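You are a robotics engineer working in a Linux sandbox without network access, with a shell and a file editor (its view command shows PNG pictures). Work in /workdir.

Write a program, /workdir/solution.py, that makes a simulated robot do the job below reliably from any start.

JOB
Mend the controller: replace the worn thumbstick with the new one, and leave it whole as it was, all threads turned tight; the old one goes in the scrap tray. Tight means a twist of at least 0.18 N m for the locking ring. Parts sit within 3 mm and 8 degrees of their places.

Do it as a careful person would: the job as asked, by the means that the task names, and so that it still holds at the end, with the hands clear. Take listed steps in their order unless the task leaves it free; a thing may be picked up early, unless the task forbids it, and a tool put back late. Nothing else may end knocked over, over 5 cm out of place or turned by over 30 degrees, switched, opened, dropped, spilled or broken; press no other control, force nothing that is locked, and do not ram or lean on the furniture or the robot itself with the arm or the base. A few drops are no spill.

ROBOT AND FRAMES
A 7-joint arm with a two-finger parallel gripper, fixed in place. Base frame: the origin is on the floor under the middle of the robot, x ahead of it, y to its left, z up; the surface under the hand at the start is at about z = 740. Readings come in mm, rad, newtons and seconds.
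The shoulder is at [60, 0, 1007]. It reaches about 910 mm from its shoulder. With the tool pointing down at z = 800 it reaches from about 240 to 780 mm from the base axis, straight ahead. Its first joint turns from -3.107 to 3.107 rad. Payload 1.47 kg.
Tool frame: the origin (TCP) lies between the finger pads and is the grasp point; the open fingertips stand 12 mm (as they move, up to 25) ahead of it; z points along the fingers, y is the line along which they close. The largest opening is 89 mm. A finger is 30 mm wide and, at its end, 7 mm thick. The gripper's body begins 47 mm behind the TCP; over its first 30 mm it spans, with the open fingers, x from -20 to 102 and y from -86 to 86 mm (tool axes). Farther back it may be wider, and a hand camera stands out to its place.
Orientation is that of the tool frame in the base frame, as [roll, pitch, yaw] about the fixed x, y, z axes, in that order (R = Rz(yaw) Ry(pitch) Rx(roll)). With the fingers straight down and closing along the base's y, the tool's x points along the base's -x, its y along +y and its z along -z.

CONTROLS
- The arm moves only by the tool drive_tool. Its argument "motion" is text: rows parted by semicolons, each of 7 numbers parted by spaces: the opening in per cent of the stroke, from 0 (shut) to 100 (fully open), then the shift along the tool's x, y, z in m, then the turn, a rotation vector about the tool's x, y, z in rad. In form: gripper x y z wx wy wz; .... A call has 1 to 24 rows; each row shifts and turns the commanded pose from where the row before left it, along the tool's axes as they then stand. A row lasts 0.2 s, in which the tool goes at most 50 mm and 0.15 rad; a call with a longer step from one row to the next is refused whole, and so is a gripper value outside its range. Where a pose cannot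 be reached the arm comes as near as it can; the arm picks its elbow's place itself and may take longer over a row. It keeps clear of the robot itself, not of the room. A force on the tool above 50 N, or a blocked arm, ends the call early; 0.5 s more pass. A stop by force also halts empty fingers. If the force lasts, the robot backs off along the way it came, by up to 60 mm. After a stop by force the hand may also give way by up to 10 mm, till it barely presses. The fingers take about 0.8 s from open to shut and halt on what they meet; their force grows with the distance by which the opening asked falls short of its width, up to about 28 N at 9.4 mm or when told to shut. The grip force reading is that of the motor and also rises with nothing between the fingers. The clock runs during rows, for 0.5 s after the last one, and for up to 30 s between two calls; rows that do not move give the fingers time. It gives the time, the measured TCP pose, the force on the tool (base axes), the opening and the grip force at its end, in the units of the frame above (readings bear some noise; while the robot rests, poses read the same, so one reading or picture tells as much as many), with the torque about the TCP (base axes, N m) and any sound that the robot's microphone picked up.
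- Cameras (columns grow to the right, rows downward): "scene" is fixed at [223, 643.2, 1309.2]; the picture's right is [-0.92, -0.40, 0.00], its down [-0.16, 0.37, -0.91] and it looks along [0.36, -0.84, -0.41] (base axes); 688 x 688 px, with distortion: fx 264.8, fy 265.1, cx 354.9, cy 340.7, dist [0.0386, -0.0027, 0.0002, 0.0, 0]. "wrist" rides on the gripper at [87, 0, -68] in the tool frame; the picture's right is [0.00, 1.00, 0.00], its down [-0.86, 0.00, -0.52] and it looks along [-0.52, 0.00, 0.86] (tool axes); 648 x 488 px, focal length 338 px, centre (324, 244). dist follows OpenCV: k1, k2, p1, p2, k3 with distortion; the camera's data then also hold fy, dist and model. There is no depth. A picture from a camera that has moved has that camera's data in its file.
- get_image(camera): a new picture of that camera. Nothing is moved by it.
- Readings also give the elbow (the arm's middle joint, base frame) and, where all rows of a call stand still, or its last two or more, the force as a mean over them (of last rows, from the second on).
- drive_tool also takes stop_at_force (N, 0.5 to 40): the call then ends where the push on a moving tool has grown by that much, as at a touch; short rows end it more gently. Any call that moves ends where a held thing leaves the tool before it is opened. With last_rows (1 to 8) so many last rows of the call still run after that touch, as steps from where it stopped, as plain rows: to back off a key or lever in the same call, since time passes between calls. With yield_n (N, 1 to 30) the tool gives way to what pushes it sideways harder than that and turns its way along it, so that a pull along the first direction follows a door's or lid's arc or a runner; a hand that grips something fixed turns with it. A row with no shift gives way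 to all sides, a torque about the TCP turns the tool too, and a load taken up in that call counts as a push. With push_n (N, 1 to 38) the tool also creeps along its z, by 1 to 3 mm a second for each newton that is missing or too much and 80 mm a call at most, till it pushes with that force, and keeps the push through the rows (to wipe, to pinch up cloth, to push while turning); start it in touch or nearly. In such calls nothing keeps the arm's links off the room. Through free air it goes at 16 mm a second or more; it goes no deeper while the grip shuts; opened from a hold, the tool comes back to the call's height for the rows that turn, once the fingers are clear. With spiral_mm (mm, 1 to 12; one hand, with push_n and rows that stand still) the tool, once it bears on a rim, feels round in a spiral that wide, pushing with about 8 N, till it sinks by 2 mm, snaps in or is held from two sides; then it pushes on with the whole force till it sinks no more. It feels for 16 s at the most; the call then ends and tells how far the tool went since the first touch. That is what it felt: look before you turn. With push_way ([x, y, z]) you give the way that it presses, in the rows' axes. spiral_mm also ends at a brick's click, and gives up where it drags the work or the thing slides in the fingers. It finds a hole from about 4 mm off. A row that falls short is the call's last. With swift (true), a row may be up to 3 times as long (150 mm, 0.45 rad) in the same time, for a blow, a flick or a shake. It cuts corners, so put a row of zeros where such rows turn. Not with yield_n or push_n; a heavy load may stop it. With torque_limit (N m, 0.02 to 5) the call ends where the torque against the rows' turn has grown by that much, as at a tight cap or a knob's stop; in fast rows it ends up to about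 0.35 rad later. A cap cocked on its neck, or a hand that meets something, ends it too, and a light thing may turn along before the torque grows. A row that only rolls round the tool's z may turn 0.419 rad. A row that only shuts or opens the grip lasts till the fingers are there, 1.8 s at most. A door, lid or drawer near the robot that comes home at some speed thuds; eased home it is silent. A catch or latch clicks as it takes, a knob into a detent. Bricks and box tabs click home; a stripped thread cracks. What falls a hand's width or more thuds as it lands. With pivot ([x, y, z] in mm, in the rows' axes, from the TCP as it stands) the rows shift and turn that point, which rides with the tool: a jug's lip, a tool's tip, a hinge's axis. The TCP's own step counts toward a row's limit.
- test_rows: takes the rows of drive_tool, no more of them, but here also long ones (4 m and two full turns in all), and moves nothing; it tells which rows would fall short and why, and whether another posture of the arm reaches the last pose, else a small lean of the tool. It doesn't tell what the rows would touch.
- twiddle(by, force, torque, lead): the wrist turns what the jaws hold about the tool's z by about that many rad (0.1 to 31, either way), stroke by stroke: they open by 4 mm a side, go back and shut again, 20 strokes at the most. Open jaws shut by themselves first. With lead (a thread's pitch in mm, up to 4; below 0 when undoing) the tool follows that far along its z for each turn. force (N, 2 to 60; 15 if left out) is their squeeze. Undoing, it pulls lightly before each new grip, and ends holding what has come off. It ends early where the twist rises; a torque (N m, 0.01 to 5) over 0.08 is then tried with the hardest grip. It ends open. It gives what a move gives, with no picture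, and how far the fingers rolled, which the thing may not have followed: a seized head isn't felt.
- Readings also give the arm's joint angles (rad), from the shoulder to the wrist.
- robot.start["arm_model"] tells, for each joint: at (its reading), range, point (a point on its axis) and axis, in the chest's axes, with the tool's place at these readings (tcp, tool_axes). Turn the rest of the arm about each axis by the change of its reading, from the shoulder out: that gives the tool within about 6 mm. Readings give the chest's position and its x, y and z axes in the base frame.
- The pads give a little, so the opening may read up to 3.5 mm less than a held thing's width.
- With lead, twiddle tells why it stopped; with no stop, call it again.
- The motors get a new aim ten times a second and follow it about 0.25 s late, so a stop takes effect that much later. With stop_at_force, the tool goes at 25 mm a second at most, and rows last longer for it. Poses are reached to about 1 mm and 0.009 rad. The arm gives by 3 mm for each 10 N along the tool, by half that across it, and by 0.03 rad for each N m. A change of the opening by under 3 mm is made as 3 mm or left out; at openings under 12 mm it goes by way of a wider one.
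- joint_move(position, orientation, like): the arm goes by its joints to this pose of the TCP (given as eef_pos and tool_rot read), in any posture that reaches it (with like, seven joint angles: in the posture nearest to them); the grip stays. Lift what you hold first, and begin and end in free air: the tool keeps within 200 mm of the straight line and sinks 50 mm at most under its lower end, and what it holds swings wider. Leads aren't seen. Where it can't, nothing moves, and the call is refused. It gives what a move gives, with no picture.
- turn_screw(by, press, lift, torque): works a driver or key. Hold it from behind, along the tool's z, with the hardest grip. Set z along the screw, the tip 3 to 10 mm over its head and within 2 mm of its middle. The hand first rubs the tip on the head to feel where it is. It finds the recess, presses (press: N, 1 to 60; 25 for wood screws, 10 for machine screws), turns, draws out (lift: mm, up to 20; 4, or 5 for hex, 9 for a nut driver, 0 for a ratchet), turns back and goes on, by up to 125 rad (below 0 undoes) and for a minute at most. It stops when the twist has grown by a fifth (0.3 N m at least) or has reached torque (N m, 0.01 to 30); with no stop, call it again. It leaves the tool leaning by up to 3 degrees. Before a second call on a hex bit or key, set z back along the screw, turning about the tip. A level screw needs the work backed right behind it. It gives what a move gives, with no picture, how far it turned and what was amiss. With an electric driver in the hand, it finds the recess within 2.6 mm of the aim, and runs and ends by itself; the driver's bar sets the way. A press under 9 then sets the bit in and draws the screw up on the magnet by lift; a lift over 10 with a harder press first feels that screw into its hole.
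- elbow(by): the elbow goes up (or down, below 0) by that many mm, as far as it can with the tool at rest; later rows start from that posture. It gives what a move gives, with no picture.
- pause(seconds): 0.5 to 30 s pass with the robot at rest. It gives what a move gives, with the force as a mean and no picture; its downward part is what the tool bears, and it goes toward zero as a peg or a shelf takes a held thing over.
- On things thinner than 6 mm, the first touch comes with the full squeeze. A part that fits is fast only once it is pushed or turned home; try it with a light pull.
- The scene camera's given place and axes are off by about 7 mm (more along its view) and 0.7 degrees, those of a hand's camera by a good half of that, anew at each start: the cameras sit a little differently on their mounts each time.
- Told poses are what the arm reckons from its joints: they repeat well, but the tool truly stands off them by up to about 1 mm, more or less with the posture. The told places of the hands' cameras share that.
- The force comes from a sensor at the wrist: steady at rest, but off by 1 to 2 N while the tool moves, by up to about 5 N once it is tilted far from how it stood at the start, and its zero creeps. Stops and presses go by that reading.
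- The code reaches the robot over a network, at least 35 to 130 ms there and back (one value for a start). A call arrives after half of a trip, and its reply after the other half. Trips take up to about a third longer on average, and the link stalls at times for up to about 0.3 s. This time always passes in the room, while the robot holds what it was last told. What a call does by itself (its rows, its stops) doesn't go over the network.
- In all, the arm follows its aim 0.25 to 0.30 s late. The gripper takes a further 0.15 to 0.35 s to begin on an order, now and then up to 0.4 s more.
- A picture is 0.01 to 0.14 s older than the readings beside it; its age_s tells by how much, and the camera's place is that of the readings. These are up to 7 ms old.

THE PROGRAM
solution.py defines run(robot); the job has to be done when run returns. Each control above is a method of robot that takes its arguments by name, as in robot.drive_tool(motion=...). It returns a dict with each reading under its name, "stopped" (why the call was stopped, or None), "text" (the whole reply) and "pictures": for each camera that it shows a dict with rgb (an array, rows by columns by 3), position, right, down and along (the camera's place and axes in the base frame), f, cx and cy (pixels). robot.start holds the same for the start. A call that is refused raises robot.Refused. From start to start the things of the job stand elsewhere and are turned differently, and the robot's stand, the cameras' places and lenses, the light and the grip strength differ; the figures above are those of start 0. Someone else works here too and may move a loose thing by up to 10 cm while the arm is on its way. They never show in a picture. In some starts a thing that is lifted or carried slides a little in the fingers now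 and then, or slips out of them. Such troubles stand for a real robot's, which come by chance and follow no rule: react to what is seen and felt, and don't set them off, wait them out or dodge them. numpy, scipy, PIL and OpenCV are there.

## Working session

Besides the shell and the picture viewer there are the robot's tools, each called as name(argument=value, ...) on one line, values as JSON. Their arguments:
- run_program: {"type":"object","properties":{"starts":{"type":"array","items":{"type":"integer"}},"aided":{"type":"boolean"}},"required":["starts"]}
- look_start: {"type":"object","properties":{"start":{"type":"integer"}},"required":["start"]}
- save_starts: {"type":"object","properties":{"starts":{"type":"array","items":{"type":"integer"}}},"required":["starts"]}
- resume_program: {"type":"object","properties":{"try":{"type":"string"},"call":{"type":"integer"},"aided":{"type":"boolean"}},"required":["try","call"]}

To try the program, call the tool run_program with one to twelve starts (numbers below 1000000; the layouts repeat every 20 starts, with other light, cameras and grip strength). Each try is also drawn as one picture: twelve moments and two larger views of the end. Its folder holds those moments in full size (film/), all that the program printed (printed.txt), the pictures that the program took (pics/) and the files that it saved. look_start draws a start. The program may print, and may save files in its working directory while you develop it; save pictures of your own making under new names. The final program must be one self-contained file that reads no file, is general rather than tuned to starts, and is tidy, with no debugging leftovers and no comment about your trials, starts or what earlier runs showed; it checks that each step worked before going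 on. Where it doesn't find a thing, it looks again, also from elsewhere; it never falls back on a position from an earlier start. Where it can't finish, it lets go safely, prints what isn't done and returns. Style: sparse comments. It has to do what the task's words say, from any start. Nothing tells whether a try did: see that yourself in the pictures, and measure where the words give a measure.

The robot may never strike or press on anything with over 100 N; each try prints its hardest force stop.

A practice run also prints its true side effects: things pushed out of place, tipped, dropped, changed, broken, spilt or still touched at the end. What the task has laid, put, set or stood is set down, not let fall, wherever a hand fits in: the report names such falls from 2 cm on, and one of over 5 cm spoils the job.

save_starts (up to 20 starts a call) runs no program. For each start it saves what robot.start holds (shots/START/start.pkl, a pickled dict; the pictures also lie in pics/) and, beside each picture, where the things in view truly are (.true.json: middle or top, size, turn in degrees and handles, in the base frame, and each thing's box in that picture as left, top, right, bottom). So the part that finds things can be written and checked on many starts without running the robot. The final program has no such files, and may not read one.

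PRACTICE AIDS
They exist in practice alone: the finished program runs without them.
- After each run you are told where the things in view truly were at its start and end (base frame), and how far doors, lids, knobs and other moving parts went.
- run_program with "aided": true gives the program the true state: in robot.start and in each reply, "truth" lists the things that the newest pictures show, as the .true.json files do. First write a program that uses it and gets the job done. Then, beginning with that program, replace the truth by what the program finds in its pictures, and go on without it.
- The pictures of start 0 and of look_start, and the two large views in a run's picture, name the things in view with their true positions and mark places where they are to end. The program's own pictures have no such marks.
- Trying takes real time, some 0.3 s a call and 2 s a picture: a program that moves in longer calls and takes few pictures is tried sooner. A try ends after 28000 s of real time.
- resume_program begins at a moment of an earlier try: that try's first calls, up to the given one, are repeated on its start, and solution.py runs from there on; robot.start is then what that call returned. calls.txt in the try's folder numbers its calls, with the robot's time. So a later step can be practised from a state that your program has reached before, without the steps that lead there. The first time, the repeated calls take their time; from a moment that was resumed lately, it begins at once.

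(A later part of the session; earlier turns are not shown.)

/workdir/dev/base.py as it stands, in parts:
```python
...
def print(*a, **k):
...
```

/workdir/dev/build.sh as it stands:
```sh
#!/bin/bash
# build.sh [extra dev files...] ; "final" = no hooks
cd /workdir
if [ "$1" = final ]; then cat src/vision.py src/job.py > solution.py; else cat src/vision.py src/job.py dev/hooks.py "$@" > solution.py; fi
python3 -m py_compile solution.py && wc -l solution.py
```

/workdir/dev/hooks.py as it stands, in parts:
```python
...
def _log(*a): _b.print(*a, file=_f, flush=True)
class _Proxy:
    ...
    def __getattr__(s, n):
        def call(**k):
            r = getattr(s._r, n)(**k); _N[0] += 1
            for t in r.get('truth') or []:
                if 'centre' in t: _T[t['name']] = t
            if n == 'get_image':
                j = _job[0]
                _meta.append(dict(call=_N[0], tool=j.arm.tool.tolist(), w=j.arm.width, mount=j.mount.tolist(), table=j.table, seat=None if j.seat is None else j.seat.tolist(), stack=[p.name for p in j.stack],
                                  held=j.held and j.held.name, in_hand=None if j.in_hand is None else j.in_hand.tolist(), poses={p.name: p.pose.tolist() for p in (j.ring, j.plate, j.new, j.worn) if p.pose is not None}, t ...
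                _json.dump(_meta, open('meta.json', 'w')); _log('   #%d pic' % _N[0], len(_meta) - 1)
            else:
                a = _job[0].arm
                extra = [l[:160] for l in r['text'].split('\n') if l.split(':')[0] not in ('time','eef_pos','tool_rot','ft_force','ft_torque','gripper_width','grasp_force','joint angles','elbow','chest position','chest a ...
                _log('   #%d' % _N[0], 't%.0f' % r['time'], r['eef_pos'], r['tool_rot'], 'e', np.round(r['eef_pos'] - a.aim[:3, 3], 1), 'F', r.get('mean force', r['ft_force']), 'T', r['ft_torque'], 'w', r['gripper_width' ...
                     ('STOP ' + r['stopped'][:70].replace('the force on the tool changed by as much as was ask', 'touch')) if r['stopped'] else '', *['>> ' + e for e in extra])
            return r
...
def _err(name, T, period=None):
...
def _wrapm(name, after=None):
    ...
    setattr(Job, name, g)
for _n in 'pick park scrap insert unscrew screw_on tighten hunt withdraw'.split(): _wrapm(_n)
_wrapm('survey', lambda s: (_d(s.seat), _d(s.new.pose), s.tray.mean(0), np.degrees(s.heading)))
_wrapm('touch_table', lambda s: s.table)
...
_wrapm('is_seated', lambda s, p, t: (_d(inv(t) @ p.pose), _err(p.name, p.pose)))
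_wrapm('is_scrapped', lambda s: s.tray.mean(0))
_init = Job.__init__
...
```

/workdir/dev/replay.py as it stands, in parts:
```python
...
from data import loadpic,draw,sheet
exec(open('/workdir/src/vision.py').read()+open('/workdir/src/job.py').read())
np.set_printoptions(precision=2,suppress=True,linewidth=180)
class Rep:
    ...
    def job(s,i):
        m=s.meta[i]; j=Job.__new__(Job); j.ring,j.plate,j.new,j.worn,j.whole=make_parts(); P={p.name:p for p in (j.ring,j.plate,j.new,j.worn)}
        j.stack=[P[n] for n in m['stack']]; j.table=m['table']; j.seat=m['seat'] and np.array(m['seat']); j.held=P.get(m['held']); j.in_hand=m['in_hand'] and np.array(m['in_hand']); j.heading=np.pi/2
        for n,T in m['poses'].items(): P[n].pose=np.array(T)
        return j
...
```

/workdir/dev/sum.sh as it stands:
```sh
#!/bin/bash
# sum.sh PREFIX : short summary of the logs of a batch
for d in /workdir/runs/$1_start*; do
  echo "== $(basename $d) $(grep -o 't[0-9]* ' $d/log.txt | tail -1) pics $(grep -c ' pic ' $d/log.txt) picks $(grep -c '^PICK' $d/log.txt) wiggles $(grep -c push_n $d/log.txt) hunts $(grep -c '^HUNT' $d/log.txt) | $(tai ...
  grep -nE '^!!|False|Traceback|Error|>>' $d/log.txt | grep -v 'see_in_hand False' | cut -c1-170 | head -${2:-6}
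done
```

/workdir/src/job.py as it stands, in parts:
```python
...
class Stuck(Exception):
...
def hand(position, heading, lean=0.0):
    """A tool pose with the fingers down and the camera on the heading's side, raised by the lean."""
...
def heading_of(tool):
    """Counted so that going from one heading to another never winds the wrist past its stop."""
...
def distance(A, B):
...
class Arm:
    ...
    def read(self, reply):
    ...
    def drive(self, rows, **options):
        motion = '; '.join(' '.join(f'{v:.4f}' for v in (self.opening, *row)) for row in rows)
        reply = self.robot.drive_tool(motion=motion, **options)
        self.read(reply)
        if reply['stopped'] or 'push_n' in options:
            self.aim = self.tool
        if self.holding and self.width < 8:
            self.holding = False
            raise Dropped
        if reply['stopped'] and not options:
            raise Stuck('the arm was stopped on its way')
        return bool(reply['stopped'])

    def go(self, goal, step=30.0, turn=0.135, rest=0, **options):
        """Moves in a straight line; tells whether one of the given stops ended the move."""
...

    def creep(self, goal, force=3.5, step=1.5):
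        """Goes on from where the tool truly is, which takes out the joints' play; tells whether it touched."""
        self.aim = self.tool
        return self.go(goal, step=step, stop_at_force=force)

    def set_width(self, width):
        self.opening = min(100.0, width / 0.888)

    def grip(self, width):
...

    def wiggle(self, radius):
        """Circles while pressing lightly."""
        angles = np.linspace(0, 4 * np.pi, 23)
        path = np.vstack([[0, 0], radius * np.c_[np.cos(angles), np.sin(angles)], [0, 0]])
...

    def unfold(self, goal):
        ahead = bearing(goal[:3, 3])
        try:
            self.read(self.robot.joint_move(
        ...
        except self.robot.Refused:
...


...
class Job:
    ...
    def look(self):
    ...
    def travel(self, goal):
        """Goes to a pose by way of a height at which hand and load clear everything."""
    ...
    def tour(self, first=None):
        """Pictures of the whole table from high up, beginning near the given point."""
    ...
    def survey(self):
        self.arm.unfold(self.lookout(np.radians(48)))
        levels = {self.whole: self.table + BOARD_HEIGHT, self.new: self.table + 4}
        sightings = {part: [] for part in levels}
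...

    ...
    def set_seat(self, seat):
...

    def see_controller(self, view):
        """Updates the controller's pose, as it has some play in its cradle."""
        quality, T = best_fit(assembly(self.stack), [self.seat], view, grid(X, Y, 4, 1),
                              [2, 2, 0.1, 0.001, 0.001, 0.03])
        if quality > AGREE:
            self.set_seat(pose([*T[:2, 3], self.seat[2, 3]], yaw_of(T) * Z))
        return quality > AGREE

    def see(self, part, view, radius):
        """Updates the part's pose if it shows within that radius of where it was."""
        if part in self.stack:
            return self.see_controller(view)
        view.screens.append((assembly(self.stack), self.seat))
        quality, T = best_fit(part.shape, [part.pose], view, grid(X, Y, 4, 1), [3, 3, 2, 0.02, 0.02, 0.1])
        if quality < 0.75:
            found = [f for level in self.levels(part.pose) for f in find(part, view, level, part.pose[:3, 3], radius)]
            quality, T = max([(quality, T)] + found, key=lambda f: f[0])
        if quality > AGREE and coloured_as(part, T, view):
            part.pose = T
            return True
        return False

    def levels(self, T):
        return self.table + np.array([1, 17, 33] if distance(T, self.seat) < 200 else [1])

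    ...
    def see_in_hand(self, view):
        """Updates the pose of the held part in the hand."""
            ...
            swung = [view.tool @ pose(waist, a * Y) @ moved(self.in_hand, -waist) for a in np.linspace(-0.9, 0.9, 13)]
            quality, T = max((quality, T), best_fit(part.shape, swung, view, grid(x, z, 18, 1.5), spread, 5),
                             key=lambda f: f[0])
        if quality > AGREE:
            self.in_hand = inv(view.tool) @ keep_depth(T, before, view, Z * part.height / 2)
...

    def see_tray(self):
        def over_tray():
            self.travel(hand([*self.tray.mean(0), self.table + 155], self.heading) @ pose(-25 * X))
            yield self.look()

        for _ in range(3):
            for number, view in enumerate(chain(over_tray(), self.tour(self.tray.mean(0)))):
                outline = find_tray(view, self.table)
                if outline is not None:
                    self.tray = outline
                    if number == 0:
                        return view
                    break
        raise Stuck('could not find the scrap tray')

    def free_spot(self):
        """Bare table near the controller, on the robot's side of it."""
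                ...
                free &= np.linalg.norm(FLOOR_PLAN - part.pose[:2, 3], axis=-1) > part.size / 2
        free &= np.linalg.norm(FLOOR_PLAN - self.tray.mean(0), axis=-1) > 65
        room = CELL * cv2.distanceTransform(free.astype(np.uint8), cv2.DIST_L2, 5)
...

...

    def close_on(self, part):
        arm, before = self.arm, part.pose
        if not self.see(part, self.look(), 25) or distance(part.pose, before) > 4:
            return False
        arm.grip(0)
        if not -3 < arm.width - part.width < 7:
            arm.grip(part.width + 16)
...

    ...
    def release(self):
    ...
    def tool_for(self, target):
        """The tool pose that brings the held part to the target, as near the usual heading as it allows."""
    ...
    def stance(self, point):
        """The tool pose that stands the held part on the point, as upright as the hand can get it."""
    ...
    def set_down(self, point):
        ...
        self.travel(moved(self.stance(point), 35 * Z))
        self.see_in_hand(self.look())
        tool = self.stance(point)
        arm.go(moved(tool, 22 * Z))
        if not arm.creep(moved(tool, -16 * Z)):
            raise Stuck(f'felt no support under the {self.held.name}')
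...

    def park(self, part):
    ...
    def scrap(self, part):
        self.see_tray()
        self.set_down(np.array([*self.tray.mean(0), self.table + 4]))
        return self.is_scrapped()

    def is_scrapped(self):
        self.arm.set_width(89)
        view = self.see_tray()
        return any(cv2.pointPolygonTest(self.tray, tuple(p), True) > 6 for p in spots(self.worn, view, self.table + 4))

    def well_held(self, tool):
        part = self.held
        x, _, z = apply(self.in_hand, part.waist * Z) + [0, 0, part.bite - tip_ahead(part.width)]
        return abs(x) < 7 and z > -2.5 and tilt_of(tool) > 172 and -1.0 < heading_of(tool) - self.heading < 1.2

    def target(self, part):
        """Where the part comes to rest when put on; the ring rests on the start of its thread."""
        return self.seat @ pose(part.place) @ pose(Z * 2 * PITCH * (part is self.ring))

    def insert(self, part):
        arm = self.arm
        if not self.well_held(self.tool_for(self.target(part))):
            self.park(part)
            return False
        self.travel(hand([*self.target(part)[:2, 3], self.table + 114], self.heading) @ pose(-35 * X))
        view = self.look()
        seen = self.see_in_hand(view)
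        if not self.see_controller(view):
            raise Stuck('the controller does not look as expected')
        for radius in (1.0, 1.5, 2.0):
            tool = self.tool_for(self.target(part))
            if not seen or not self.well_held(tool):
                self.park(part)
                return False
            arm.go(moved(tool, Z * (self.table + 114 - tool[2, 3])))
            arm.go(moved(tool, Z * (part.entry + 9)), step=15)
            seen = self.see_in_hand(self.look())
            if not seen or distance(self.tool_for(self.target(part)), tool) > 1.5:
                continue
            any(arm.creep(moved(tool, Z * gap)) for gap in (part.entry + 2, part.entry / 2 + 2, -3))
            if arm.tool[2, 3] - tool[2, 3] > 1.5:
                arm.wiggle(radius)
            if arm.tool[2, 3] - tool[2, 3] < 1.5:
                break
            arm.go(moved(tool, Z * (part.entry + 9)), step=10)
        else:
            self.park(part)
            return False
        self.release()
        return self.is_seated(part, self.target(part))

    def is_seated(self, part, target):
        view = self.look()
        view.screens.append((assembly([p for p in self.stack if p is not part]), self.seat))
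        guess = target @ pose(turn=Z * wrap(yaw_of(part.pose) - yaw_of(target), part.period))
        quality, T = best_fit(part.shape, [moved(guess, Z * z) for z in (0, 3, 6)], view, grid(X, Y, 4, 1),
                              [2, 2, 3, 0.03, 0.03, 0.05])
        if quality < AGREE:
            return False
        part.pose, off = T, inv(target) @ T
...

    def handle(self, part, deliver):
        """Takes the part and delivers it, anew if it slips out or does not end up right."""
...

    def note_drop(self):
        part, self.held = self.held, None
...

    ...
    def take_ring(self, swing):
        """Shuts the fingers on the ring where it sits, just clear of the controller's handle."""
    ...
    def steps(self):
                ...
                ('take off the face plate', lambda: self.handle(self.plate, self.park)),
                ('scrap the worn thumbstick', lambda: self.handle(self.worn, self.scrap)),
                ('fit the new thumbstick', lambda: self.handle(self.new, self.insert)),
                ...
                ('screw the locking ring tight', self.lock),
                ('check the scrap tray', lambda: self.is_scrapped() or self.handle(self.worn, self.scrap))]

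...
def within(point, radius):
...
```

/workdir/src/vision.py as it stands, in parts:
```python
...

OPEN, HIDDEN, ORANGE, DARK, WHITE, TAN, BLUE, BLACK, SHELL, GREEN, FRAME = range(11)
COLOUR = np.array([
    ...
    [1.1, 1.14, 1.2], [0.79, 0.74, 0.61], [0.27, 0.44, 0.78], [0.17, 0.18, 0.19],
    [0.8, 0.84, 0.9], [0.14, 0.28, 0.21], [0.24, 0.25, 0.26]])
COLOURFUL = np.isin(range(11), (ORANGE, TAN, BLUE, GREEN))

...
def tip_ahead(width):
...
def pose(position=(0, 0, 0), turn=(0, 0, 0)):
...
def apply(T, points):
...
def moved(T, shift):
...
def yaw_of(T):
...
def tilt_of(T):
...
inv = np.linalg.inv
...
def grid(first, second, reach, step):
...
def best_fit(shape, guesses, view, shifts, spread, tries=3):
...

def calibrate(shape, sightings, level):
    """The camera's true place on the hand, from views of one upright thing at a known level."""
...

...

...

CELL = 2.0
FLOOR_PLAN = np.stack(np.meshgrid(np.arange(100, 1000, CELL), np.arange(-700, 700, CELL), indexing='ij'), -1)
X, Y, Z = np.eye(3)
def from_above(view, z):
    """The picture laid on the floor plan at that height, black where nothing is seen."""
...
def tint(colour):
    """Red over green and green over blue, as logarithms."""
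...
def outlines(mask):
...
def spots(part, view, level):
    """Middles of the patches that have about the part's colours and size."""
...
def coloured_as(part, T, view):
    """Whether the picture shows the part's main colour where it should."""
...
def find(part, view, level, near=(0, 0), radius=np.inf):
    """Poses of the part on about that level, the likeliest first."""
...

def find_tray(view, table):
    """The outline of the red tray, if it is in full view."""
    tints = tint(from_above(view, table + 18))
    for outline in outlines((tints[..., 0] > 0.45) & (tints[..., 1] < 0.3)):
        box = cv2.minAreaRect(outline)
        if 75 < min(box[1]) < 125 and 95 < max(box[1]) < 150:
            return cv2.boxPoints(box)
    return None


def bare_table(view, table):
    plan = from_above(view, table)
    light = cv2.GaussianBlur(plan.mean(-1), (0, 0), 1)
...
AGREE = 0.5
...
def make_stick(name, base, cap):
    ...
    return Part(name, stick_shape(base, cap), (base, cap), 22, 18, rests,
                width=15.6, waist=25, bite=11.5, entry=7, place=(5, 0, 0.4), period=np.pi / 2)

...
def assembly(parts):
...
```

```bash
cd /workdir && python3 - <<'E'
s=open('src/job.py').read(); v=open('src/vision.py').read()
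def rep(t,a,b,n=1):
    assert t.count(a)>=1,a
    return t.replace(a,b)
def between(t,a,b,new):
    i=t.index(a); j=t.index(b,i); return t[:i]+new+t[j:]
# vision
v=rep(v,"SHELL, GREEN, FRAME = range(11)","SHELL, GREEN, FRAME, RED = range(12)")
v=rep(v,"[0.24, 0.25, 0.26]])","[0.24, 0.25, 0.26], [0.86, 0.29, 0.28]])")
v=rep(v,"np.isin(range(11), (ORANGE, TAN, BLUE, GREEN))","np.isin(range(12), (ORANGE, TAN, BLUE, GREEN, RED))")
v=between(v,"def find_tray","def bare_table",'''def find_tray(view, table):
    """The shape and pose of the red tray's floor, if the tray is in full view."""
    tints = tint(from_above(view, table + 18))
    for outline in outlines((tints[..., 0] > 0.45) & (tints[..., 1] < 0.3)):
        middle, size, angle = cv2.minAreaRect(outline)
        if 75 < min(size) < 125 and 95 < max(size) < 150:
            return ([(RED, -3, -1, (0, 0, size[0] / 2, size[1] / 2), None)],
                    pose([*middle, table + TRAY_FLOOR], np.radians(angle) * Z))
    return None


''')
v=rep(v,"CELL = 2.0\n","TRAY_FLOOR = 4.0\nCELL = 2.0\n")
v=rep(v,'''def calibrate(shape, sightings, level):''','''def settle(T, view, levels):
    """Slides an upright pose along the line of sight onto the level that it nearly stands on."""
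    rise = min((level - T[2, 3] for level in levels), key=lambda rise: abs(rise - 0.4))
    sight = apply(T, 10 * Z) - view.camera[:3, 3]
    return moved(T, sight * rise / sight[2]) if abs(rise) < 2.6 and tilt_of(T) < 4 else T


def calibrate(shape, sightings, level):''')
v=rep(v,"bite=11.5","bite=10")
# job
s=between(s,"    def creep(","    def set_width",'''    def creep(self, goal, force=3.0, step=1.5):
        """Goes on from where the tool truly is, which takes out the joints' play; tells whether it touched."""
        self.aim, before = self.tool, self.force
        return self.go(goal, step=step, stop_at_force=force) or self.force[2] - before[2] > force

''')
s=between(s,"    def wiggle(","    def unfold","")
s=rep(s,"if reply['stopped'] or 'push_n' in options:","if reply['stopped']:")
s=rep(s,"self.new: self.table + 4}","self.new: self.table + TRAY_FLOOR}")
s=between(s,"    def see_controller(","    def levels(",'''    def see_controller(self, view):
        """Updates the controller's pose, as it has some play in its cradle."""
        quality, T = best_fit(assembly(self.stack), [self.seat], view, grid(X, Y, 4, 1),
                              [2, 2, 0.1, 0.001, 0.001, 0.03])
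        if quality > 0.35:
            self.set_seat(pose([*T[:2, 3], self.seat[2, 3]], yaw_of(T) * Z))
        return quality > 0.35

    def see(self, part, view, radius):
        """Updates the part's pose if it shows within that radius of where it was."""
        if part in self.stack:
            return self.see_controller(view)
        view.screens += [(assembly(self.stack), self.seat), self.tray]
        fits = [best_fit(part.shape, [part.pose], view, grid(X, Y, 13.5, 1.5), [4, 4, 3, 0.02, 0.02, 0.1])]
        if fits[0][0] < 0.75:
            fits += [f for level in self.levels(part.pose) for f in find(part, view, level, part.pose[:3, 3], radius)]
        quality, T = max(fits, key=lambda f: f[0])
        if quality > AGREE and coloured_as(part, T, view):
            part.pose = T
            return True
        return False

''')
s=rep(s,'''            quality, T = max((quality, T), best_fit(part.shape, swung, view, grid(x, z, 18, 1.5), spread, 5),
                             key=lambda f: f[0])
''','''            rival, U = best_fit(part.shape, swung, view, grid(x, z, 18, 1.5), spread, 5)
            if rival > max(0.65, quality + 0.15) and coloured_as(part, U, view):
                quality, T = rival, U
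''')
s=between(s,"    def see_tray(","    def free_spot",'''    def see_tray(self):
        """A picture from over the scrap tray, which is sought anew if it has been moved."""
        for _ in range(3):
            place = self.tray[1][:3, 3]
            self.travel(hand([*within(place[:2], 690), self.table + 155], self.heading) @ pose(-25 * X))
            view = self.look()
            close = find_tray(view, self.table)
            tray = close or next(filter(None, (find_tray(v, self.table) for v in self.tour(place))), None)
            self.tray = tray or self.tray
            if close:
                return view
        raise Stuck('could not find the scrap tray')

''')
s=rep(s,"FLOOR_PLAN - self.tray.mean(0)","FLOOR_PLAN - self.tray[1][:2, 3]")
s=between(s,"    def close_on(","        arm.grip(0)\n        if not -3",'''    def close_on(self, part):
        arm, before, view = self.arm, part.pose, self.look()
        if not self.see(part, view, 25) or distance(part.pose, before) > 5:
            return False
        part.pose = settle(part.pose, view, [self.table, self.table + TRAY_FLOOR * (part is self.new)])
''')
s=rep(s,'''        self.see_in_hand(self.look())
        tool = self.stance(point)
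''','''        if self.held is not self.worn:
            self.see_in_hand(self.look())
        tool = self.stance(point)
''')
s=rep(s,"moved(tool, -16 * Z)","moved(tool, -13 * Z)")
s=rep(s,"self.set_down(np.array([*self.tray.mean(0), self.table + 4]))","self.set_down(self.tray[1][:3, 3])")
s=between(s,"    def is_scrapped(","    def target(",'''    def is_scrapped(self):
        self.arm.set_width(89)
        view, ((floor,), T) = self.see_tray(), self.tray
        return any(np.all(abs(apply(inv(T), np.r_[p, 0])[:2]) + 6 < floor[3][2:])
                   for p in spots(self.worn, view, T[2, 3]))

    def well_held(self):
        part, tool = self.held, self.tool_for(self.target(self.held))
        x, _, z = apply(self.in_hand, part.waist * Z) + [0, 0, part.bite - tip_ahead(part.width)]
        return abs(x) < 7 and z > -3.5 and tilt_of(tool) > 172 and -1.0 < heading_of(tool) - self.heading < 1.2

''')
s=between(s,"    def insert(","    def is_seated(",'''    def insert(self, part):
        """Puts the held part on the controller, or on the table if it has to be taken afresh."""
        if self.well_held() and self.see_both():
            self.travel(self.hover())
            for doubt in (1.0, 1.5, 2.0):
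                if not (self.see_in_hand(self.look()) and self.well_held()):
                    break
                if self.feel_in(doubt):
                    self.release()
                    return self.is_seated(part, self.target(part))
                self.arm.go(self.hover(), step=10)
        self.park(part)
        return False

    def see_both(self):
        """Looks at the controller past the held part; tells whether that part is still well held."""
        for back, swing in ((35, 0), (50, -0.5), (50, 0.6)):
            self.travel(hand([*self.seat[:2, 3], self.table + 114], self.heading + swing) @ pose(-back * X))
            view = self.look()
            seen = self.see_in_hand(view)
            if self.see_controller(view) and seen:
                return self.well_held()
        return False

    def hover(self):
        return moved(self.tool_for(self.target(self.held)), Z * (self.held.entry + 9))

    def feel_in(self, doubt):
        """Lowers the held part; where it catches, lifts it a little and tries the likeliest spot left."""
        arm, part = self.arm, self.held
        tool, offsets = self.tool_for(self.target(part)), grid(X, Y, 4, 0.25)
        chance, gaps = np.exp(-0.5 * np.sum(offsets ** 2, 1) / doubt ** 2), (part.entry + 3, part.entry / 2 + 3)
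        for _ in range(5):
            for gap in (*gaps, -3):
                if arm.creep(moved(tool, offsets[chance.argmax()] + Z * gap), step=1.0):
                    break
            miss = arm.tool[:3, 3] - tool[:3, 3]
            if miss[2] < 1.5:
                return True
            chance *= 1 - 0.85 * np.exp(-np.sum((offsets - miss)[:, :2] ** 2, 1) / 1.6)
            gaps = miss[2] + 3.5, miss[2] + 1.5
        return False

''')
open('src/job.py','w').write(s); open('src/vision.py','w').write(v)
h=open('dev/hooks.py').read()
h=h.replace("s.tray.mean(0)","s.tray[1][:2, 3]").replace("'pick park scrap insert","'pick park scrap insert feel_in").replace("truth=r.get('truth')))","tray=j.tray and [j.tray[0], j.tray[1].tolist()], truth=r.get('truth')))")
h=h.replace("_wrapm('is_scrapped'","_wrapm('hold', lambda s, p: (np.round(apply(s.in_hand, p.waist * Z) + [0, 0, p.bite - tip_ahead(p.width)], 1), _err(p.name, s.arm.tool @ s.in_hand)))\n_wrapm('is_scrapped'")
open('dev/hooks.py','w').write(h)
r=open('dev/replay.py').read()
r=r.replace("        for n,T in m['poses']","        j.tray=m.get('tray') and ([tuple(p) for p in m['tray'][0]],np.array(m['tray'][1]))\n        for n,T in m['poses']")
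open('dev/replay.py','w').write(r)
E
cd dev; export OMP_NUM_THREADS=1 OPENBLAS_NUM_THREADS=1 && cat > t5.py <<'E'
from replay import *
import os
for d in sorted(glob.glob('../runs/020_start*')):
    R=Rep(os.path.basename(d))
    if len(R.meta)<19: continue
    v=R.view(16); j=R.job(16); tr=find_tray(v,j.table)
    t=[t for t in R.meta[16]['truth'] if t['name']=='worn thumbstick'][0]
    v.screens.append(tr)
    f=find(worn,v,j.table+4)
    print(d[-7:],tr[1][:3,3],np.round(tr[0][0][3],0),t['centre'],len(spots(worn,v,744)),[(round(q,2),np.round(apply(T,14.6*Z)-t['centre'],1),round(tilt_of(T))) for q,T in f[:2]])
E
python3 t5.py
```

```text
_start1 [677.  -22.  745.1] [ 0.  0. 56. 45.] [676.0, -22.0, 759.0] 1 [(np.float64(0.94), array([ 0.9, -1.4, -1.8]), 0)]
start12 [675.  -22.  744.5] [ 0.  0. 56. 45.] [675.0, -1.0, 759.0] 1 [(np.float64(0.94), array([ 0.2, -1.8, -3.7]), 0)]
start17 [626.  -22.  744.3] [ 0.  0. 56. 46.] [638.0, -13.0, 759.0] 1 [(np.float64(0.98), array([ 0.1, -1. , -2.8]), 0)]
start19 [725.  -22.  744.2] [ 0.  0. 56. 45.] [739.0, -10.0, 759.0] 1 [(np.float64(0.95), array([-0.1, -1.7, -3.3]), 1)]
_start2 [726.  -22.  743.9] [ 0.  0. 56. 46.] [724.0, -8.0, 759.0] 1 [(np.float64(0.94), array([ 1.6, -1.4, -4.3]), 0)]
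start25 [675.  -72.  744.3] [ 0.  0. 45. 56.] [685.0, -62.0, 759.0] 1 [(np.float64(0.93), array([-0.1, -1.5, -2.5]), 1)]
_start3 [625.  -22.  744.2] [ 0.  0. 56. 45.] [636.0, -12.0, 759.0] 1 [(np.float64(0.88), array([ 0.2, -1.6, -2.1]), 1)]
_start4 [674.  -70.  743.7] [ 0.  0. 56. 46.] [675.0, -71.0, 759.0] 1 [(np.float64(0.93), array([-1. , -0.5, -0.2]), 4)]
_start6 [626.  -22.  743.8] [ 0.  0. 56. 46.] [633.0, -20.0, 759.0] 1 [(np.float64(0.87), array([ 0.7, -1.5, -2.8]), 0)]
_start7 [725.  -72.  744.2] [ 0.  0. 56. 45.] [739.0, -65.0, 759.0] 1 [(np.float64(0.96), array([-0.2, -0.3, -0.9]), 0)]
_start9 [ 626.  -121.   744.4] [ 0.  0. 55. 46.] [640.0, -112.0, 759.0] 1 [(np.float64(0.93), array([0.3, 0.2, 0.2]), 1)]
```

```bash
cd /workdir && python3 - <<'E'
s=open('src/job.py').read()
def rep(t,a,b):
    assert t.count(a)==1,a
    return t.replace(a,b)
s=rep(s,"('scrap the worn thumbstick', lambda: self.handle(self.worn, self.scrap)),","('take out the worn thumbstick', self.take_out),")
s=rep(s,"('check the scrap tray', lambda","('leave the worn thumbstick in the scrap tray', lambda")
s=rep(s,'''    def note_drop(self):''','''    def take_out(self):
        """If the worn thumbstick goes astray once it is out, mending goes on and it is sought again at the end."""
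        try:
            self.handle(self.worn, self.scrap)
        except Stuck:
            if self.worn in self.stack or self.held:
                raise

    def note_drop(self):''')
open('src/job.py','w').write(s)
E
cat > dev/x_break.py <<'E'
_steps = Job.steps
def _breakaway(s):
    arm = s.arm
    tool, _, free = s.take_ring(0.3); out = []
    for k in range(1, 14):
        arm.go(tool @ pose(turn=-Z * 0.01 * k), rest=2); out.append(round(arm.twist - free, 2))
    _log('BREAKAWAY', out)
Job.steps = lambda s: _steps(s) + [('b', lambda: _breakaway(s))]
E
sed -i 's/wiggles $(grep -c push_n $d\/log.txt)/feel $(grep -c ^FEEL $d\/log.txt) touches $(sed -n "\/^FEEL\/,\/= feel\/p" $d\/log.txt | grep -c STOP)/' dev/sum.sh; dev/build.sh dev/x_break.py
```

```text
1138 solution.py
```

run_program(starts=[1,19,8,5,10,11,13,14,15,16,18,2], aided=true)

```text
start 1: the program ran to its end; ended at 420 s after 239 calls; force stops 0; side effects: none; picture: runs/021_start1/film.png
truly, at the start (base frame, mm): new thumbstick middle [687.0, 368.0, 759.0], turned -49.0 degrees; face plate middle [675.0, 200.0, 784.0], turned -90.0 degrees; locking ring middle [675.0, 200.0, 777.0], turned -90.0 degrees; worn thumbstick middle [680.0, 200.0, 785.0], turned -90.0 degrees; scrap tray top [675.0, -20.0, 744.0], turned -90.0 degrees; controller body middle [637.0, 200.0, 763.0], turned -90.0 degrees; spares tray middle [687.0, 368.0, 746.0], turned -55.0 degrees
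truly, at the end (base frame, mm): new thumbstick middle [681.0, 201.0, 785.0], turned -89.0 degrees; face plate middle [676.0, 200.0, 784.0], turned -89.0 degrees; locking ring middle [676.0, 200.0, 777.0], turned -50.0 degrees; worn thumbstick middle [677.0, -20.0, 759.0], turned -89.0 degrees; scrap tray top [675.0, -20.0, 744.0], turned -90.0 degrees; controller body middle [638.0, 199.0, 763.0], turned -89.0 degrees; scrap tray middle [675.0, -20.0, 752.0], turned -90.0 degrees; spares tray middle [687.0, 368.0, 746.0], turned -55.0 degrees
The controller is mended.

start 19: the program ran to its end; ended at 417 s after 239 calls; force stops 0; side effects: none; picture: runs/021_start19/film.png
truly, at the start (base frame, mm): new thumbstick middle [676.0, 446.0, 759.0], turned -104.0 degrees; face plate middle [725.0, 200.0, 784.0], turned -90.0 degrees; locking ring middle [725.0, 200.0, 777.0], turned -90.0 degrees; worn thumbstick middle [730.0, 200.0, 785.0], turned -90.0 degrees; scrap tray top [725.0, -20.0, 744.0], turned -90.0 degrees
truly, at the end (base frame, mm): new thumbstick middle [730.0, 200.0, 785.0], turned -88.0 degrees; face plate middle [726.0, 200.0, 784.0], turned -88.0 degrees; locking ring middle [726.0, 200.0, 777.0], turned -44.0 degrees; worn thumbstick middle [724.0, -22.0, 759.0], turned -89.0 degrees; scrap tray top [725.0, -20.0, 744.0], turned -90.0 degrees; controller body middle [688.0, 199.0, 763.0], turned -89.0 degrees; scrap tray middle [725.0, -20.0, 752.0], turned -90.0 degrees
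The controller is mended.

start 8: the program ran to its end; ended at 398 s after 221 calls; force stops 0; side effects: none; picture: runs/021_start8/film.png
truly, at the start (base frame, mm): new thumbstick middle [606.0, 402.0, 759.0], turned -110.0 degrees; face plate middle [625.0, 200.0, 784.0], turned -90.0 degrees; locking ring middle [625.0, 200.0, 777.0], turned -90.0 degrees; worn thumbstick middle [630.0, 200.0, 785.0], turned -90.0 degrees; scrap tray top [625.0, -20.0, 744.0], turned -90.0 degrees; scrap tray middle [625.0, -20.0, 752.0], turned -90.0 degrees
truly, at the end (base frame, mm): new thumbstick middle [630.0, 201.0, 785.0], turned -88.0 degrees; face plate middle [625.0, 200.0, 784.0], turned -89.0 degrees; locking ring middle [625.0, 201.0, 777.0], turned -42.0 degrees; worn thumbstick middle [624.0, -21.0, 759.0], turned -89.0 degrees; scrap tray top [625.0, -20.0, 744.0], turned -90.0 degrees; controller body middle [587.0, 199.0, 763.0], turned -88.0 degrees; scrap tray middle [625.0, -20.0, 752.0], turned -90.0 degrees; leaflet middle [793.0, 269.0, 873.0], turned -96.0 degrees; spares tray middle [606.0, 402.0, 746.0], turned -116.0 degrees
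The controller is mended.

start 5: the program ran to its end; ended at 389 s after 224 calls; force stops 0; side effects: none; picture: runs/021_start5/film.png
truly, at the start (base frame, mm): new thumbstick middle [601.0, 295.0, 759.0], turned -51.0 degrees; face plate middle [675.0, 150.0, 784.0], turned -90.0 degrees; locking ring middle [675.0, 150.0, 777.0], turned -90.0 degrees; worn thumbstick middle [680.0, 150.0, 785.0], turned -90.0 degrees; scrap tray top [675.0, -70.0, 744.0], turned -90.0 degrees; controller body middle [637.0, 150.0, 763.0], turned -90.0 degrees; scrap tray middle [675.0, -70.0, 752.0], turned -90.0 degrees; spares tray middle [601.0, 295.0, 746.0], turned -57.0 degrees
truly, at the end (base frame, mm): new thumbstick middle [680.0, 151.0, 785.0], turned -89.0 degrees; face plate middle [675.0, 150.0, 784.0], turned -89.0 degrees; locking ring middle [675.0, 151.0, 777.0], turned -46.0 degrees; worn thumbstick middle [675.0, -72.0, 759.0], turned -90.0 degrees; scrap tray top [675.0, -70.0, 744.0], turned -90.0 degrees; controller body middle [637.0, 150.0, 763.0], turned -89.0 degrees; spares tray middle [601.0, 295.0, 746.0], turned -57.0 degrees; scrap tray middle [675.0, -70.0, 752.0], turned -90.0 degrees; leaflet middle [864.0, 158.0, 873.0], turned -91.0 degrees
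The controller is mended.

start 10: the program ran to its end; ended at 423 s after 251 calls; force stops 0; side effects: none; picture: runs/021_start10/film.png
truly, at the start (base frame, mm): new thumbstick middle [617.0, 335.0, 759.0], turned -74.0 degrees; face plate middle [625.0, 100.0, 784.0], turned -90.0 degrees; locking ring middle [625.0, 100.0, 777.0], turned -90.0 degrees; worn thumbstick middle [630.0, 100.0, 785.0], turned -90.0 degrees; scrap tray top [625.0, -120.0, 744.0], turned -90.0 degrees; spares tray middle [617.0, 335.0, 746.0], turned -80.0 degrees
truly, at the end (base frame, mm): new thumbstick middle [630.0, 100.0, 785.0], turned -88.0 degrees; face plate middle [625.0, 100.0, 784.0], turned -89.0 degrees; locking ring middle [625.0, 100.0, 777.0], turned -36.0 degrees; worn thumbstick middle [624.0, -122.0, 759.0], turned -91.0 degrees; scrap tray top [625.0, -120.0, 744.0], turned -90.0 degrees; controller body middle [587.0, 99.0, 763.0], turned -89.0 degrees; scrap tray middle [625.0, -120.0, 752.0], turned -90.0 degrees; spares tray middle [617.0, 335.0, 746.0], turned -80.0 degrees; leaflet middle [869.0, 58.0, 873.0], turned -78.0 degrees
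The controller is mended.

start 11: the program ran to its end; ended at 411 s after 239 calls; force stops 0; side effects: none; picture: runs/021_start11/film.png
truly, at the start (base frame, mm): new thumbstick middle [667.0, 364.0, 759.0], turned -121.0 degrees; face plate middle [725.0, 200.0, 784.0], turned -90.0 degrees; locking ring middle [725.0, 200.0, 777.0], turned -90.0 degrees; worn thumbstick middle [730.0, 200.0, 785.0], turned -90.0 degrees; scrap tray top [725.0, -20.0, 744.0], turned -90.0 degrees; controller body middle [687.0, 200.0, 763.0], turned -90.0 degrees; spares tray middle [667.0, 364.0, 746.0], turned -127.0 degrees
truly, at the end (base frame, mm): new thumbstick middle [730.0, 201.0, 785.0], turned -88.0 degrees; face plate middle [726.0, 201.0, 784.0], turned -87.0 degrees; locking ring middle [726.0, 201.0, 777.0], turned -43.0 degrees; worn thumbstick middle [724.0, -22.0, 759.0], turned -89.0 degrees; scrap tray top [725.0, -20.0, 744.0], turned -90.0 degrees; controller body middle [688.0, 200.0, 763.0], turned -88.0 degrees; scrap tray middle [725.0, -20.0, 752.0], turned -90.0 degrees; spares tray middle [667.0, 364.0, 746.0], turned -127.0 degrees
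The controller is mended.

start 13: the program ran to its end; ended at 431 s after 251 calls; force stops 0; side effects: none; picture: runs/021_start13/film.png
truly, at the start (base frame, mm): new thumbstick middle [669.0, 284.0, 759.0], turned -89.0 degrees; face plate middle [675.0, 150.0, 784.0], turned -90.0 degrees; locking ring middle [675.0, 150.0, 777.0], turned -90.0 degrees; worn thumbstick middle [680.0, 150.0, 785.0], turned -90.0 degrees; scrap tray top [675.0, -70.0, 744.0], turned -90.0 degrees; controller body middle [637.0, 150.0, 763.0], turned -90.0 degrees; spares tray middle [669.0, 284.0, 746.0], turned -95.0 degrees; scrap tray middle [675.0, -70.0, 752.0], turned -90.0 degrees
truly, at the end (base frame, mm): new thumbstick middle [681.0, 151.0, 785.0], turned -88.0 degrees; face plate middle [676.0, 152.0, 784.0], turned -91.0 degrees; locking ring middle [676.0, 151.0, 777.0], turned -46.0 degrees; worn thumbstick middle [674.0, -72.0, 759.0], turned -91.0 degrees; scrap tray top [675.0, -70.0, 744.0], turned -90.0 degrees; controller body middle [638.0, 150.0, 763.0], turned -88.0 degrees; scrap tray middle [675.0, -70.0, 752.0], turned -90.0 degrees; spares tray middle [669.0, 284.0, 746.0], turned -95.0 degrees; leaflet middle [893.0, 173.0, 873.0], turned -106.0 degrees
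The controller is mended.

start 14: the program ran to its end; ended at 410 s after 230 calls; force stops 0; side effects: none; picture: runs/021_start14/film.png
truly, at the start (base frame, mm): new thumbstick middle [670.0, 332.0, 759.0], turned -78.0 degrees; face plate middle [675.0, 200.0, 784.0], turned -90.0 degrees; locking ring middle [675.0, 200.0, 777.0], turned -90.0 degrees; worn thumbstick middle [680.0, 200.0, 785.0], turned -90.0 degrees; scrap tray top [675.0, -20.0, 744.0], turned -90.0 degrees; scrap tray middle [675.0, -20.0, 752.0], turned -90.0 degrees; controller body middle [637.0, 200.0, 763.0], turned -90.0 degrees
truly, at the end (base frame, mm): new thumbstick middle [680.0, 201.0, 785.0], turned -89.0 degrees; face plate middle [675.0, 201.0, 784.0], turned -89.0 degrees; locking ring middle [675.0, 200.0, 777.0], turned -44.0 degrees; worn thumbstick middle [675.0, -20.0, 759.0], turned -89.0 degrees; scrap tray top [675.0, -20.0, 744.0], turned -90.0 degrees; controller body middle [637.0, 200.0, 763.0], turned -89.0 degrees; scrap tray middle [675.0, -20.0, 752.0], turned -90.0 degrees; spares tray middle [670.0, 332.0, 746.0], turned -84.0 degrees; leaflet middle [854.0, 250.0, 873.0], turned -94.0 degrees
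The controller is mended.

start 15: the program ran to its end; ended at 451 s after 260 calls; force stops 0; side effects: none; picture: runs/021_start15/film.png
truly, at the start (base frame, mm): new thumbstick middle [525.0, 412.0, 759.0], turned -80.0 degrees; face plate middle [625.0, 200.0, 784.0], turned -90.0 degrees; locking ring middle [625.0, 200.0, 777.0], turned -90.0 degrees; worn thumbstick middle [630.0, 200.0, 785.0], turned -90.0 degrees; scrap tray top [625.0, -20.0, 744.0], turned -90.0 degrees; scrap tray middle [625.0, -20.0, 752.0], turned -90.0 degrees
truly, at the end (base frame, mm): new thumbstick middle [629.0, 200.0, 785.0], turned -89.0 degrees; face plate middle [624.0, 200.0, 784.0], turned -90.0 degrees; locking ring middle [624.0, 200.0, 777.0], turned -32.0 degrees; worn thumbstick middle [624.0, -23.0, 759.0], turned -88.0 degrees; scrap tray top [625.0, -20.0, 744.0], turned -90.0 degrees; controller body middle [586.0, 199.0, 763.0], turned -89.0 degrees; scrap tray middle [625.0, -20.0, 752.0], turned -90.0 degrees; spares tray middle [525.0, 412.0, 746.0], turned -86.0 degrees; leaflet middle [800.0, 302.0, 873.0], turned -90.0 degrees
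The controller is mended.

start 16: the program ran to its end; ended at 397 s after 226 calls; force stops 0; side effects: none; picture: runs/021_start16/film.png
truly, at the start (base frame, mm): new thumbstick middle [654.0, 386.0, 759.0], turned -74.0 degrees; face plate middle [625.0, 200.0, 784.0], turned -90.0 degrees; locking ring middle [625.0, 200.0, 777.0], turned -90.0 degrees; worn thumbstick middle [630.0, 200.0, 785.0], turned -90.0 degrees; scrap tray top [625.0, -20.0, 744.0], turned -90.0 degrees; controller body middle [587.0, 200.0, 763.0], turned -90.0 degrees; spares tray middle [654.0, 386.0, 746.0], turned -80.0 degrees
truly, at the end (base frame, mm): new thumbstick middle [630.0, 201.0, 785.0], turned -88.0 degrees; face plate middle [625.0, 201.0, 784.0], turned -87.0 degrees; locking ring middle [625.0, 201.0, 777.0], turned -37.0 degrees; worn thumbstick middle [625.0, -21.0, 759.0], turned -90.0 degrees; scrap tray top [625.0, -20.0, 744.0], turned -90.0 degrees; controller body middle [587.0, 200.0, 763.0], turned -88.0 degrees; scrap tray middle [625.0, -20.0, 752.0], turned -90.0 degrees; spares tray middle [654.0, 386.0, 746.0], turned -80.0 degrees
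The controller is mended.

start 18: the program ran to its end; ended at 417 s after 227 calls; force stops 0; side effects: none; picture: runs/021_start18/film.png
truly, at the start (base frame, mm): new thumbstick middle [653.0, 331.0, 759.0], turned -46.0 degrees; face plate middle [625.0, 200.0, 784.0], turned -90.0 degrees; locking ring middle [625.0, 200.0, 777.0], turned -90.0 degrees; worn thumbstick middle [630.0, 200.0, 785.0], turned -90.0 degrees; scrap tray top [625.0, -20.0, 744.0], turned -90.0 degrees; scrap tray middle [625.0, -20.0, 752.0], turned -90.0 degrees; controller body middle [587.0, 200.0, 763.0], turned -90.0 degrees
truly, at the end (base frame, mm): new thumbstick middle [631.0, 201.0, 785.0], turned -88.0 degrees; face plate middle [626.0, 201.0, 784.0], turned -88.0 degrees; locking ring middle [625.0, 201.0, 777.0], turned -44.0 degrees; worn thumbstick middle [625.0, -22.0, 759.0], turned -89.0 degrees; scrap tray top [625.0, -20.0, 744.0], turned -90.0 degrees; controller body middle [587.0, 200.0, 763.0], turned -88.0 degrees; scrap tray middle [625.0, -20.0, 752.0], turned -90.0 degrees; spares tray middle [653.0, 331.0, 746.0], turned -52.0 degrees; leaflet middle [846.0, 184.0, 873.0], turned -93.0 degrees
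The controller is mended.

start 2: the program ran to its end; ended at 389 s after 222 calls; force stops 0; side effects: none; picture: runs/021_start2/film.png
truly, at the start (base frame, mm): new thumbstick middle [614.0, 376.0, 759.0], turned -75.0 degrees; face plate middle [725.0, 200.0, 784.0], turned -90.0 degrees; locking ring middle [725.0, 200.0, 777.0], turned -90.0 degrees; worn thumbstick middle [730.0, 200.0, 785.0], turned -90.0 degrees; scrap tray top [725.0, -20.0, 744.0], turned -90.0 degrees; spares tray middle [614.0, 376.0, 746.0], turned -81.0 degrees; controller body middle [687.0, 200.0, 763.0], turned -90.0 degrees
truly, at the end (base frame, mm): new thumbstick middle [730.0, 201.0, 785.0], turned -88.0 degrees; face plate middle [726.0, 201.0, 784.0], turned -88.0 degrees; locking ring middle [726.0, 201.0, 777.0], turned -35.0 degrees; worn thumbstick middle [725.0, -22.0, 759.0], turned -89.0 degrees; scrap tray top [725.0, -20.0, 744.0], turned -90.0 degrees; controller body middle [688.0, 200.0, 763.0], turned -88.0 degrees; spares tray middle [614.0, 376.0, 746.0], turned -81.0 degrees; scrap tray middle [725.0, -20.0, 752.0], turned -90.0 degrees
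The controller is mended.
```

```bash
cd /workdir; dev/sum.sh 021 | cut -c1-110; for d in runs/021_start*; do echo "$(basename $d) $(sed -n '/^TIGHTEN/,/= tighten/p' $d/log.txt | grep '#' | sed 's/.*T \[\([^]]*\)\].*/\1/' | cut -d, -f3 | tr -d '\n') $(grep BREAK $d/log.txt)"; done;  for d in runs/021_start*; do echo "$(basename $d): $(awk '/^INSERT/{printf "\n    %s:", $2} /^FEEL/{f=1} /= feel_in/{f=0} f&&/STOP/{s=substr($0,match($0,/ e \[/)+3,17); sub(/\].*/,"]",s); printf " %s", s}' $d/log.txt | awk 'NF>5' | tr -d '\n' | tr -s ' ')"; done
```

```text
== 021_start1 t420  pics 37 picks 6 feel 3 touches 3 hunts 0 | The controller is mended. 
150: = insert False
== 021_start10 t423  pics 39 picks 6 feel 3 touches 5 hunts 0 | The controller is mended. 
229: = insert False
== 021_start11 t411  pics 37 picks 6 feel 3 touches 3 hunts 0 | The controller is mended. 
150: = insert False
== 021_start13 t431  pics 39 picks 6 feel 3 touches 3 hunts 0 | The controller is mended. 
196: = insert False
== 021_start14 t410  pics 35 picks 5 feel 3 touches 3 hunts 0 | The controller is mended. 
== 021_start15 t451  pics 35 picks 5 feel 5 touches 15 hunts 0 | The controller is mended. 
162: = feel_in False
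252: = feel_in False
== 021_start16 t397  pics 34 picks 5 feel 3 touches 3 hunts 0 | The controller is mended. 
== 021_start18 t416  pics 34 picks 5 feel 3 touches 4 hunts 0 | The controller is mended. 
== 021_start19 t417  pics 37 picks 6 feel 3 touches 3 hunts 0 | The controller is mended. 
150: = insert False
== 021_start2 t389  pics 33 picks 5 feel 3 touches 3 hunts 0 | The controller is mended. 
== 021_start5 t389  pics 33 picks 5 feel 3 touches 4 hunts 0 | The controller is mended. 
== 021_start8 t398  pics 33 picks 5 feel 3 touches 3 hunts 0 | The controller is mended. 
021_start1  0.0 0.0 0.0 0.01 0.11 0.3 0.29 0.41 BREAKAWAY [-0.01, -0.04, -0.03, -0.08, -0.15, -0.16, -0.26, -0.24, -0.16, -0.21, -0.21, -0.1, -0.13]
021_start10  0.03 0.02 0.03 0.04 0.02 0.1 0.33 0.38 BREAKAWAY [-0.03, -0.03, -0.09, -0.13, -0.14, -0.28, -0.3, -0.29, -0.28, -0.27, -0.18, -0.2, -0.19]
021_start11  -0.01 -0.02 -0.01 0.18 0.25 0.3 0.3 0.4 BREAKAWAY [0.01, -0.02, -0.04, -0.11, -0.15, -0.21, -0.3, -0.26, -0.3, -0.28, -0.27, -0.24, -0.21]
021_start13  0.0 0.01 0.0 0.02 0.06 0.21 0.32 0.35 BREAKAWAY [-0.05, -0.06, -0.04, -0.01, -0.03, -0.03, -0.14, -0.23, -0.25, -0.26, -0.25, -0.2, -0.24]
021_start14  0.02 0.02 0.02 0.07 0.15 0.26 0.28 0.31 0.36 BREAKAWAY [-0.02, -0.01, 0.0, -0.01, -0.02, -0.08, -0.17, -0.24, -0.28, -0.27, -0.25, -0.22, -0.22]
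021_start15  0.01 0.0 -0.02 0.07 0.16 0.19 0.39 BREAKAWAY [-0.16, -0.17, -0.17, -0.12, -0.16, -0.14, -0.24, -0.29, -0.28, -0.22, -0.24, -0.2, -0.2]
021_start16  -0.01 0.0 -0.04 0.05 0.13 0.21 0.22 0.27 0.34 BREAKAWAY [-0.02, -0.01, 0.0, -0.08, -0.03, -0.11, -0.12, -0.28, -0.28, -0.29, -0.26, -0.25, -0.23]
021_start18  0.01 0.0 0.0 0.01 0.01 0.12 0.33 BREAKAWAY [0.01, -0.01, 0.0, -0.01, -0.01, -0.01, -0.15, -0.2, -0.19, -0.28, -0.25, -0.23, -0.13]
021_start19  0.0 0.0 -0.01 -0.01 0.03 0.31 0.32 0.37 BREAKAWAY [0.01, -0.08, -0.13, -0.17, -0.24, -0.26, -0.28, -0.31, -0.29, -0.27, -0.23, -0.26, -0.24]
021_start2  0.0 0.0 0.01 0.01 0.01 0.12 0.27 0.3 0.34 BREAKAWAY [-0.01, 0.0, -0.02, -0.04, -0.18, -0.22, -0.24, -0.31, -0.29, -0.27, -0.25, -0.22, -0.2]
021_start5  0.0 0.0 -0.01 0.06 0.17 0.12 0.32 0.36 BREAKAWAY [-0.01, -0.02, -0.09, -0.07, -0.08, -0.22, -0.26, -0.25, -0.26, -0.24, -0.26, -0.23, -0.22]
021_start8  -0.01 0.0 -0.01 -0.01 -0.01 0.15 0.29 0.33 BREAKAWAY [0.01, 0.0, -0.02, -0.05, -0.06, -0.18, -0.22, -0.24, -0.28, -0.27, -0.24, -0.21, -0.15]
021_start1: 
021_start10:  new: [0.3 0.2 6.5] [-0.1 0.2 2.9] face: [ 0.7 -0.5 13.6] [ 0.3 -0.1 3.8]
021_start11: 
021_start13: 
021_start14: 
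021_start15:  new: [0.2 0.2 7.5] [1.2 0.2 6.9] [ 0.7 -0.6 7.2] [0.5 0.2 7.5] [ 0.3 -0. 7.3] [0.4 0. 6.4] [-0.6 0.1 7.4] [ 0.9 -0.3 2.6] locking: [ 0.3 -0.2 9.1] [0. 0.2 9. ] [0.4 0.1 9.1] [0.6 0. 9.1] [-0.4 0.1 9.2] [1.1 0.5 2.5]
021_start16:  locking: [ 0.2 -0.1 3. ]
021_start18:  new: [ 0. -0. 5.3] [ 0.3 -0.1 2.1]
021_start19: 
021_start2: 
021_start5:  locking: [ 0.2 -1. 9.3] [0.9 0.2 2.8]
021_start8: 
```

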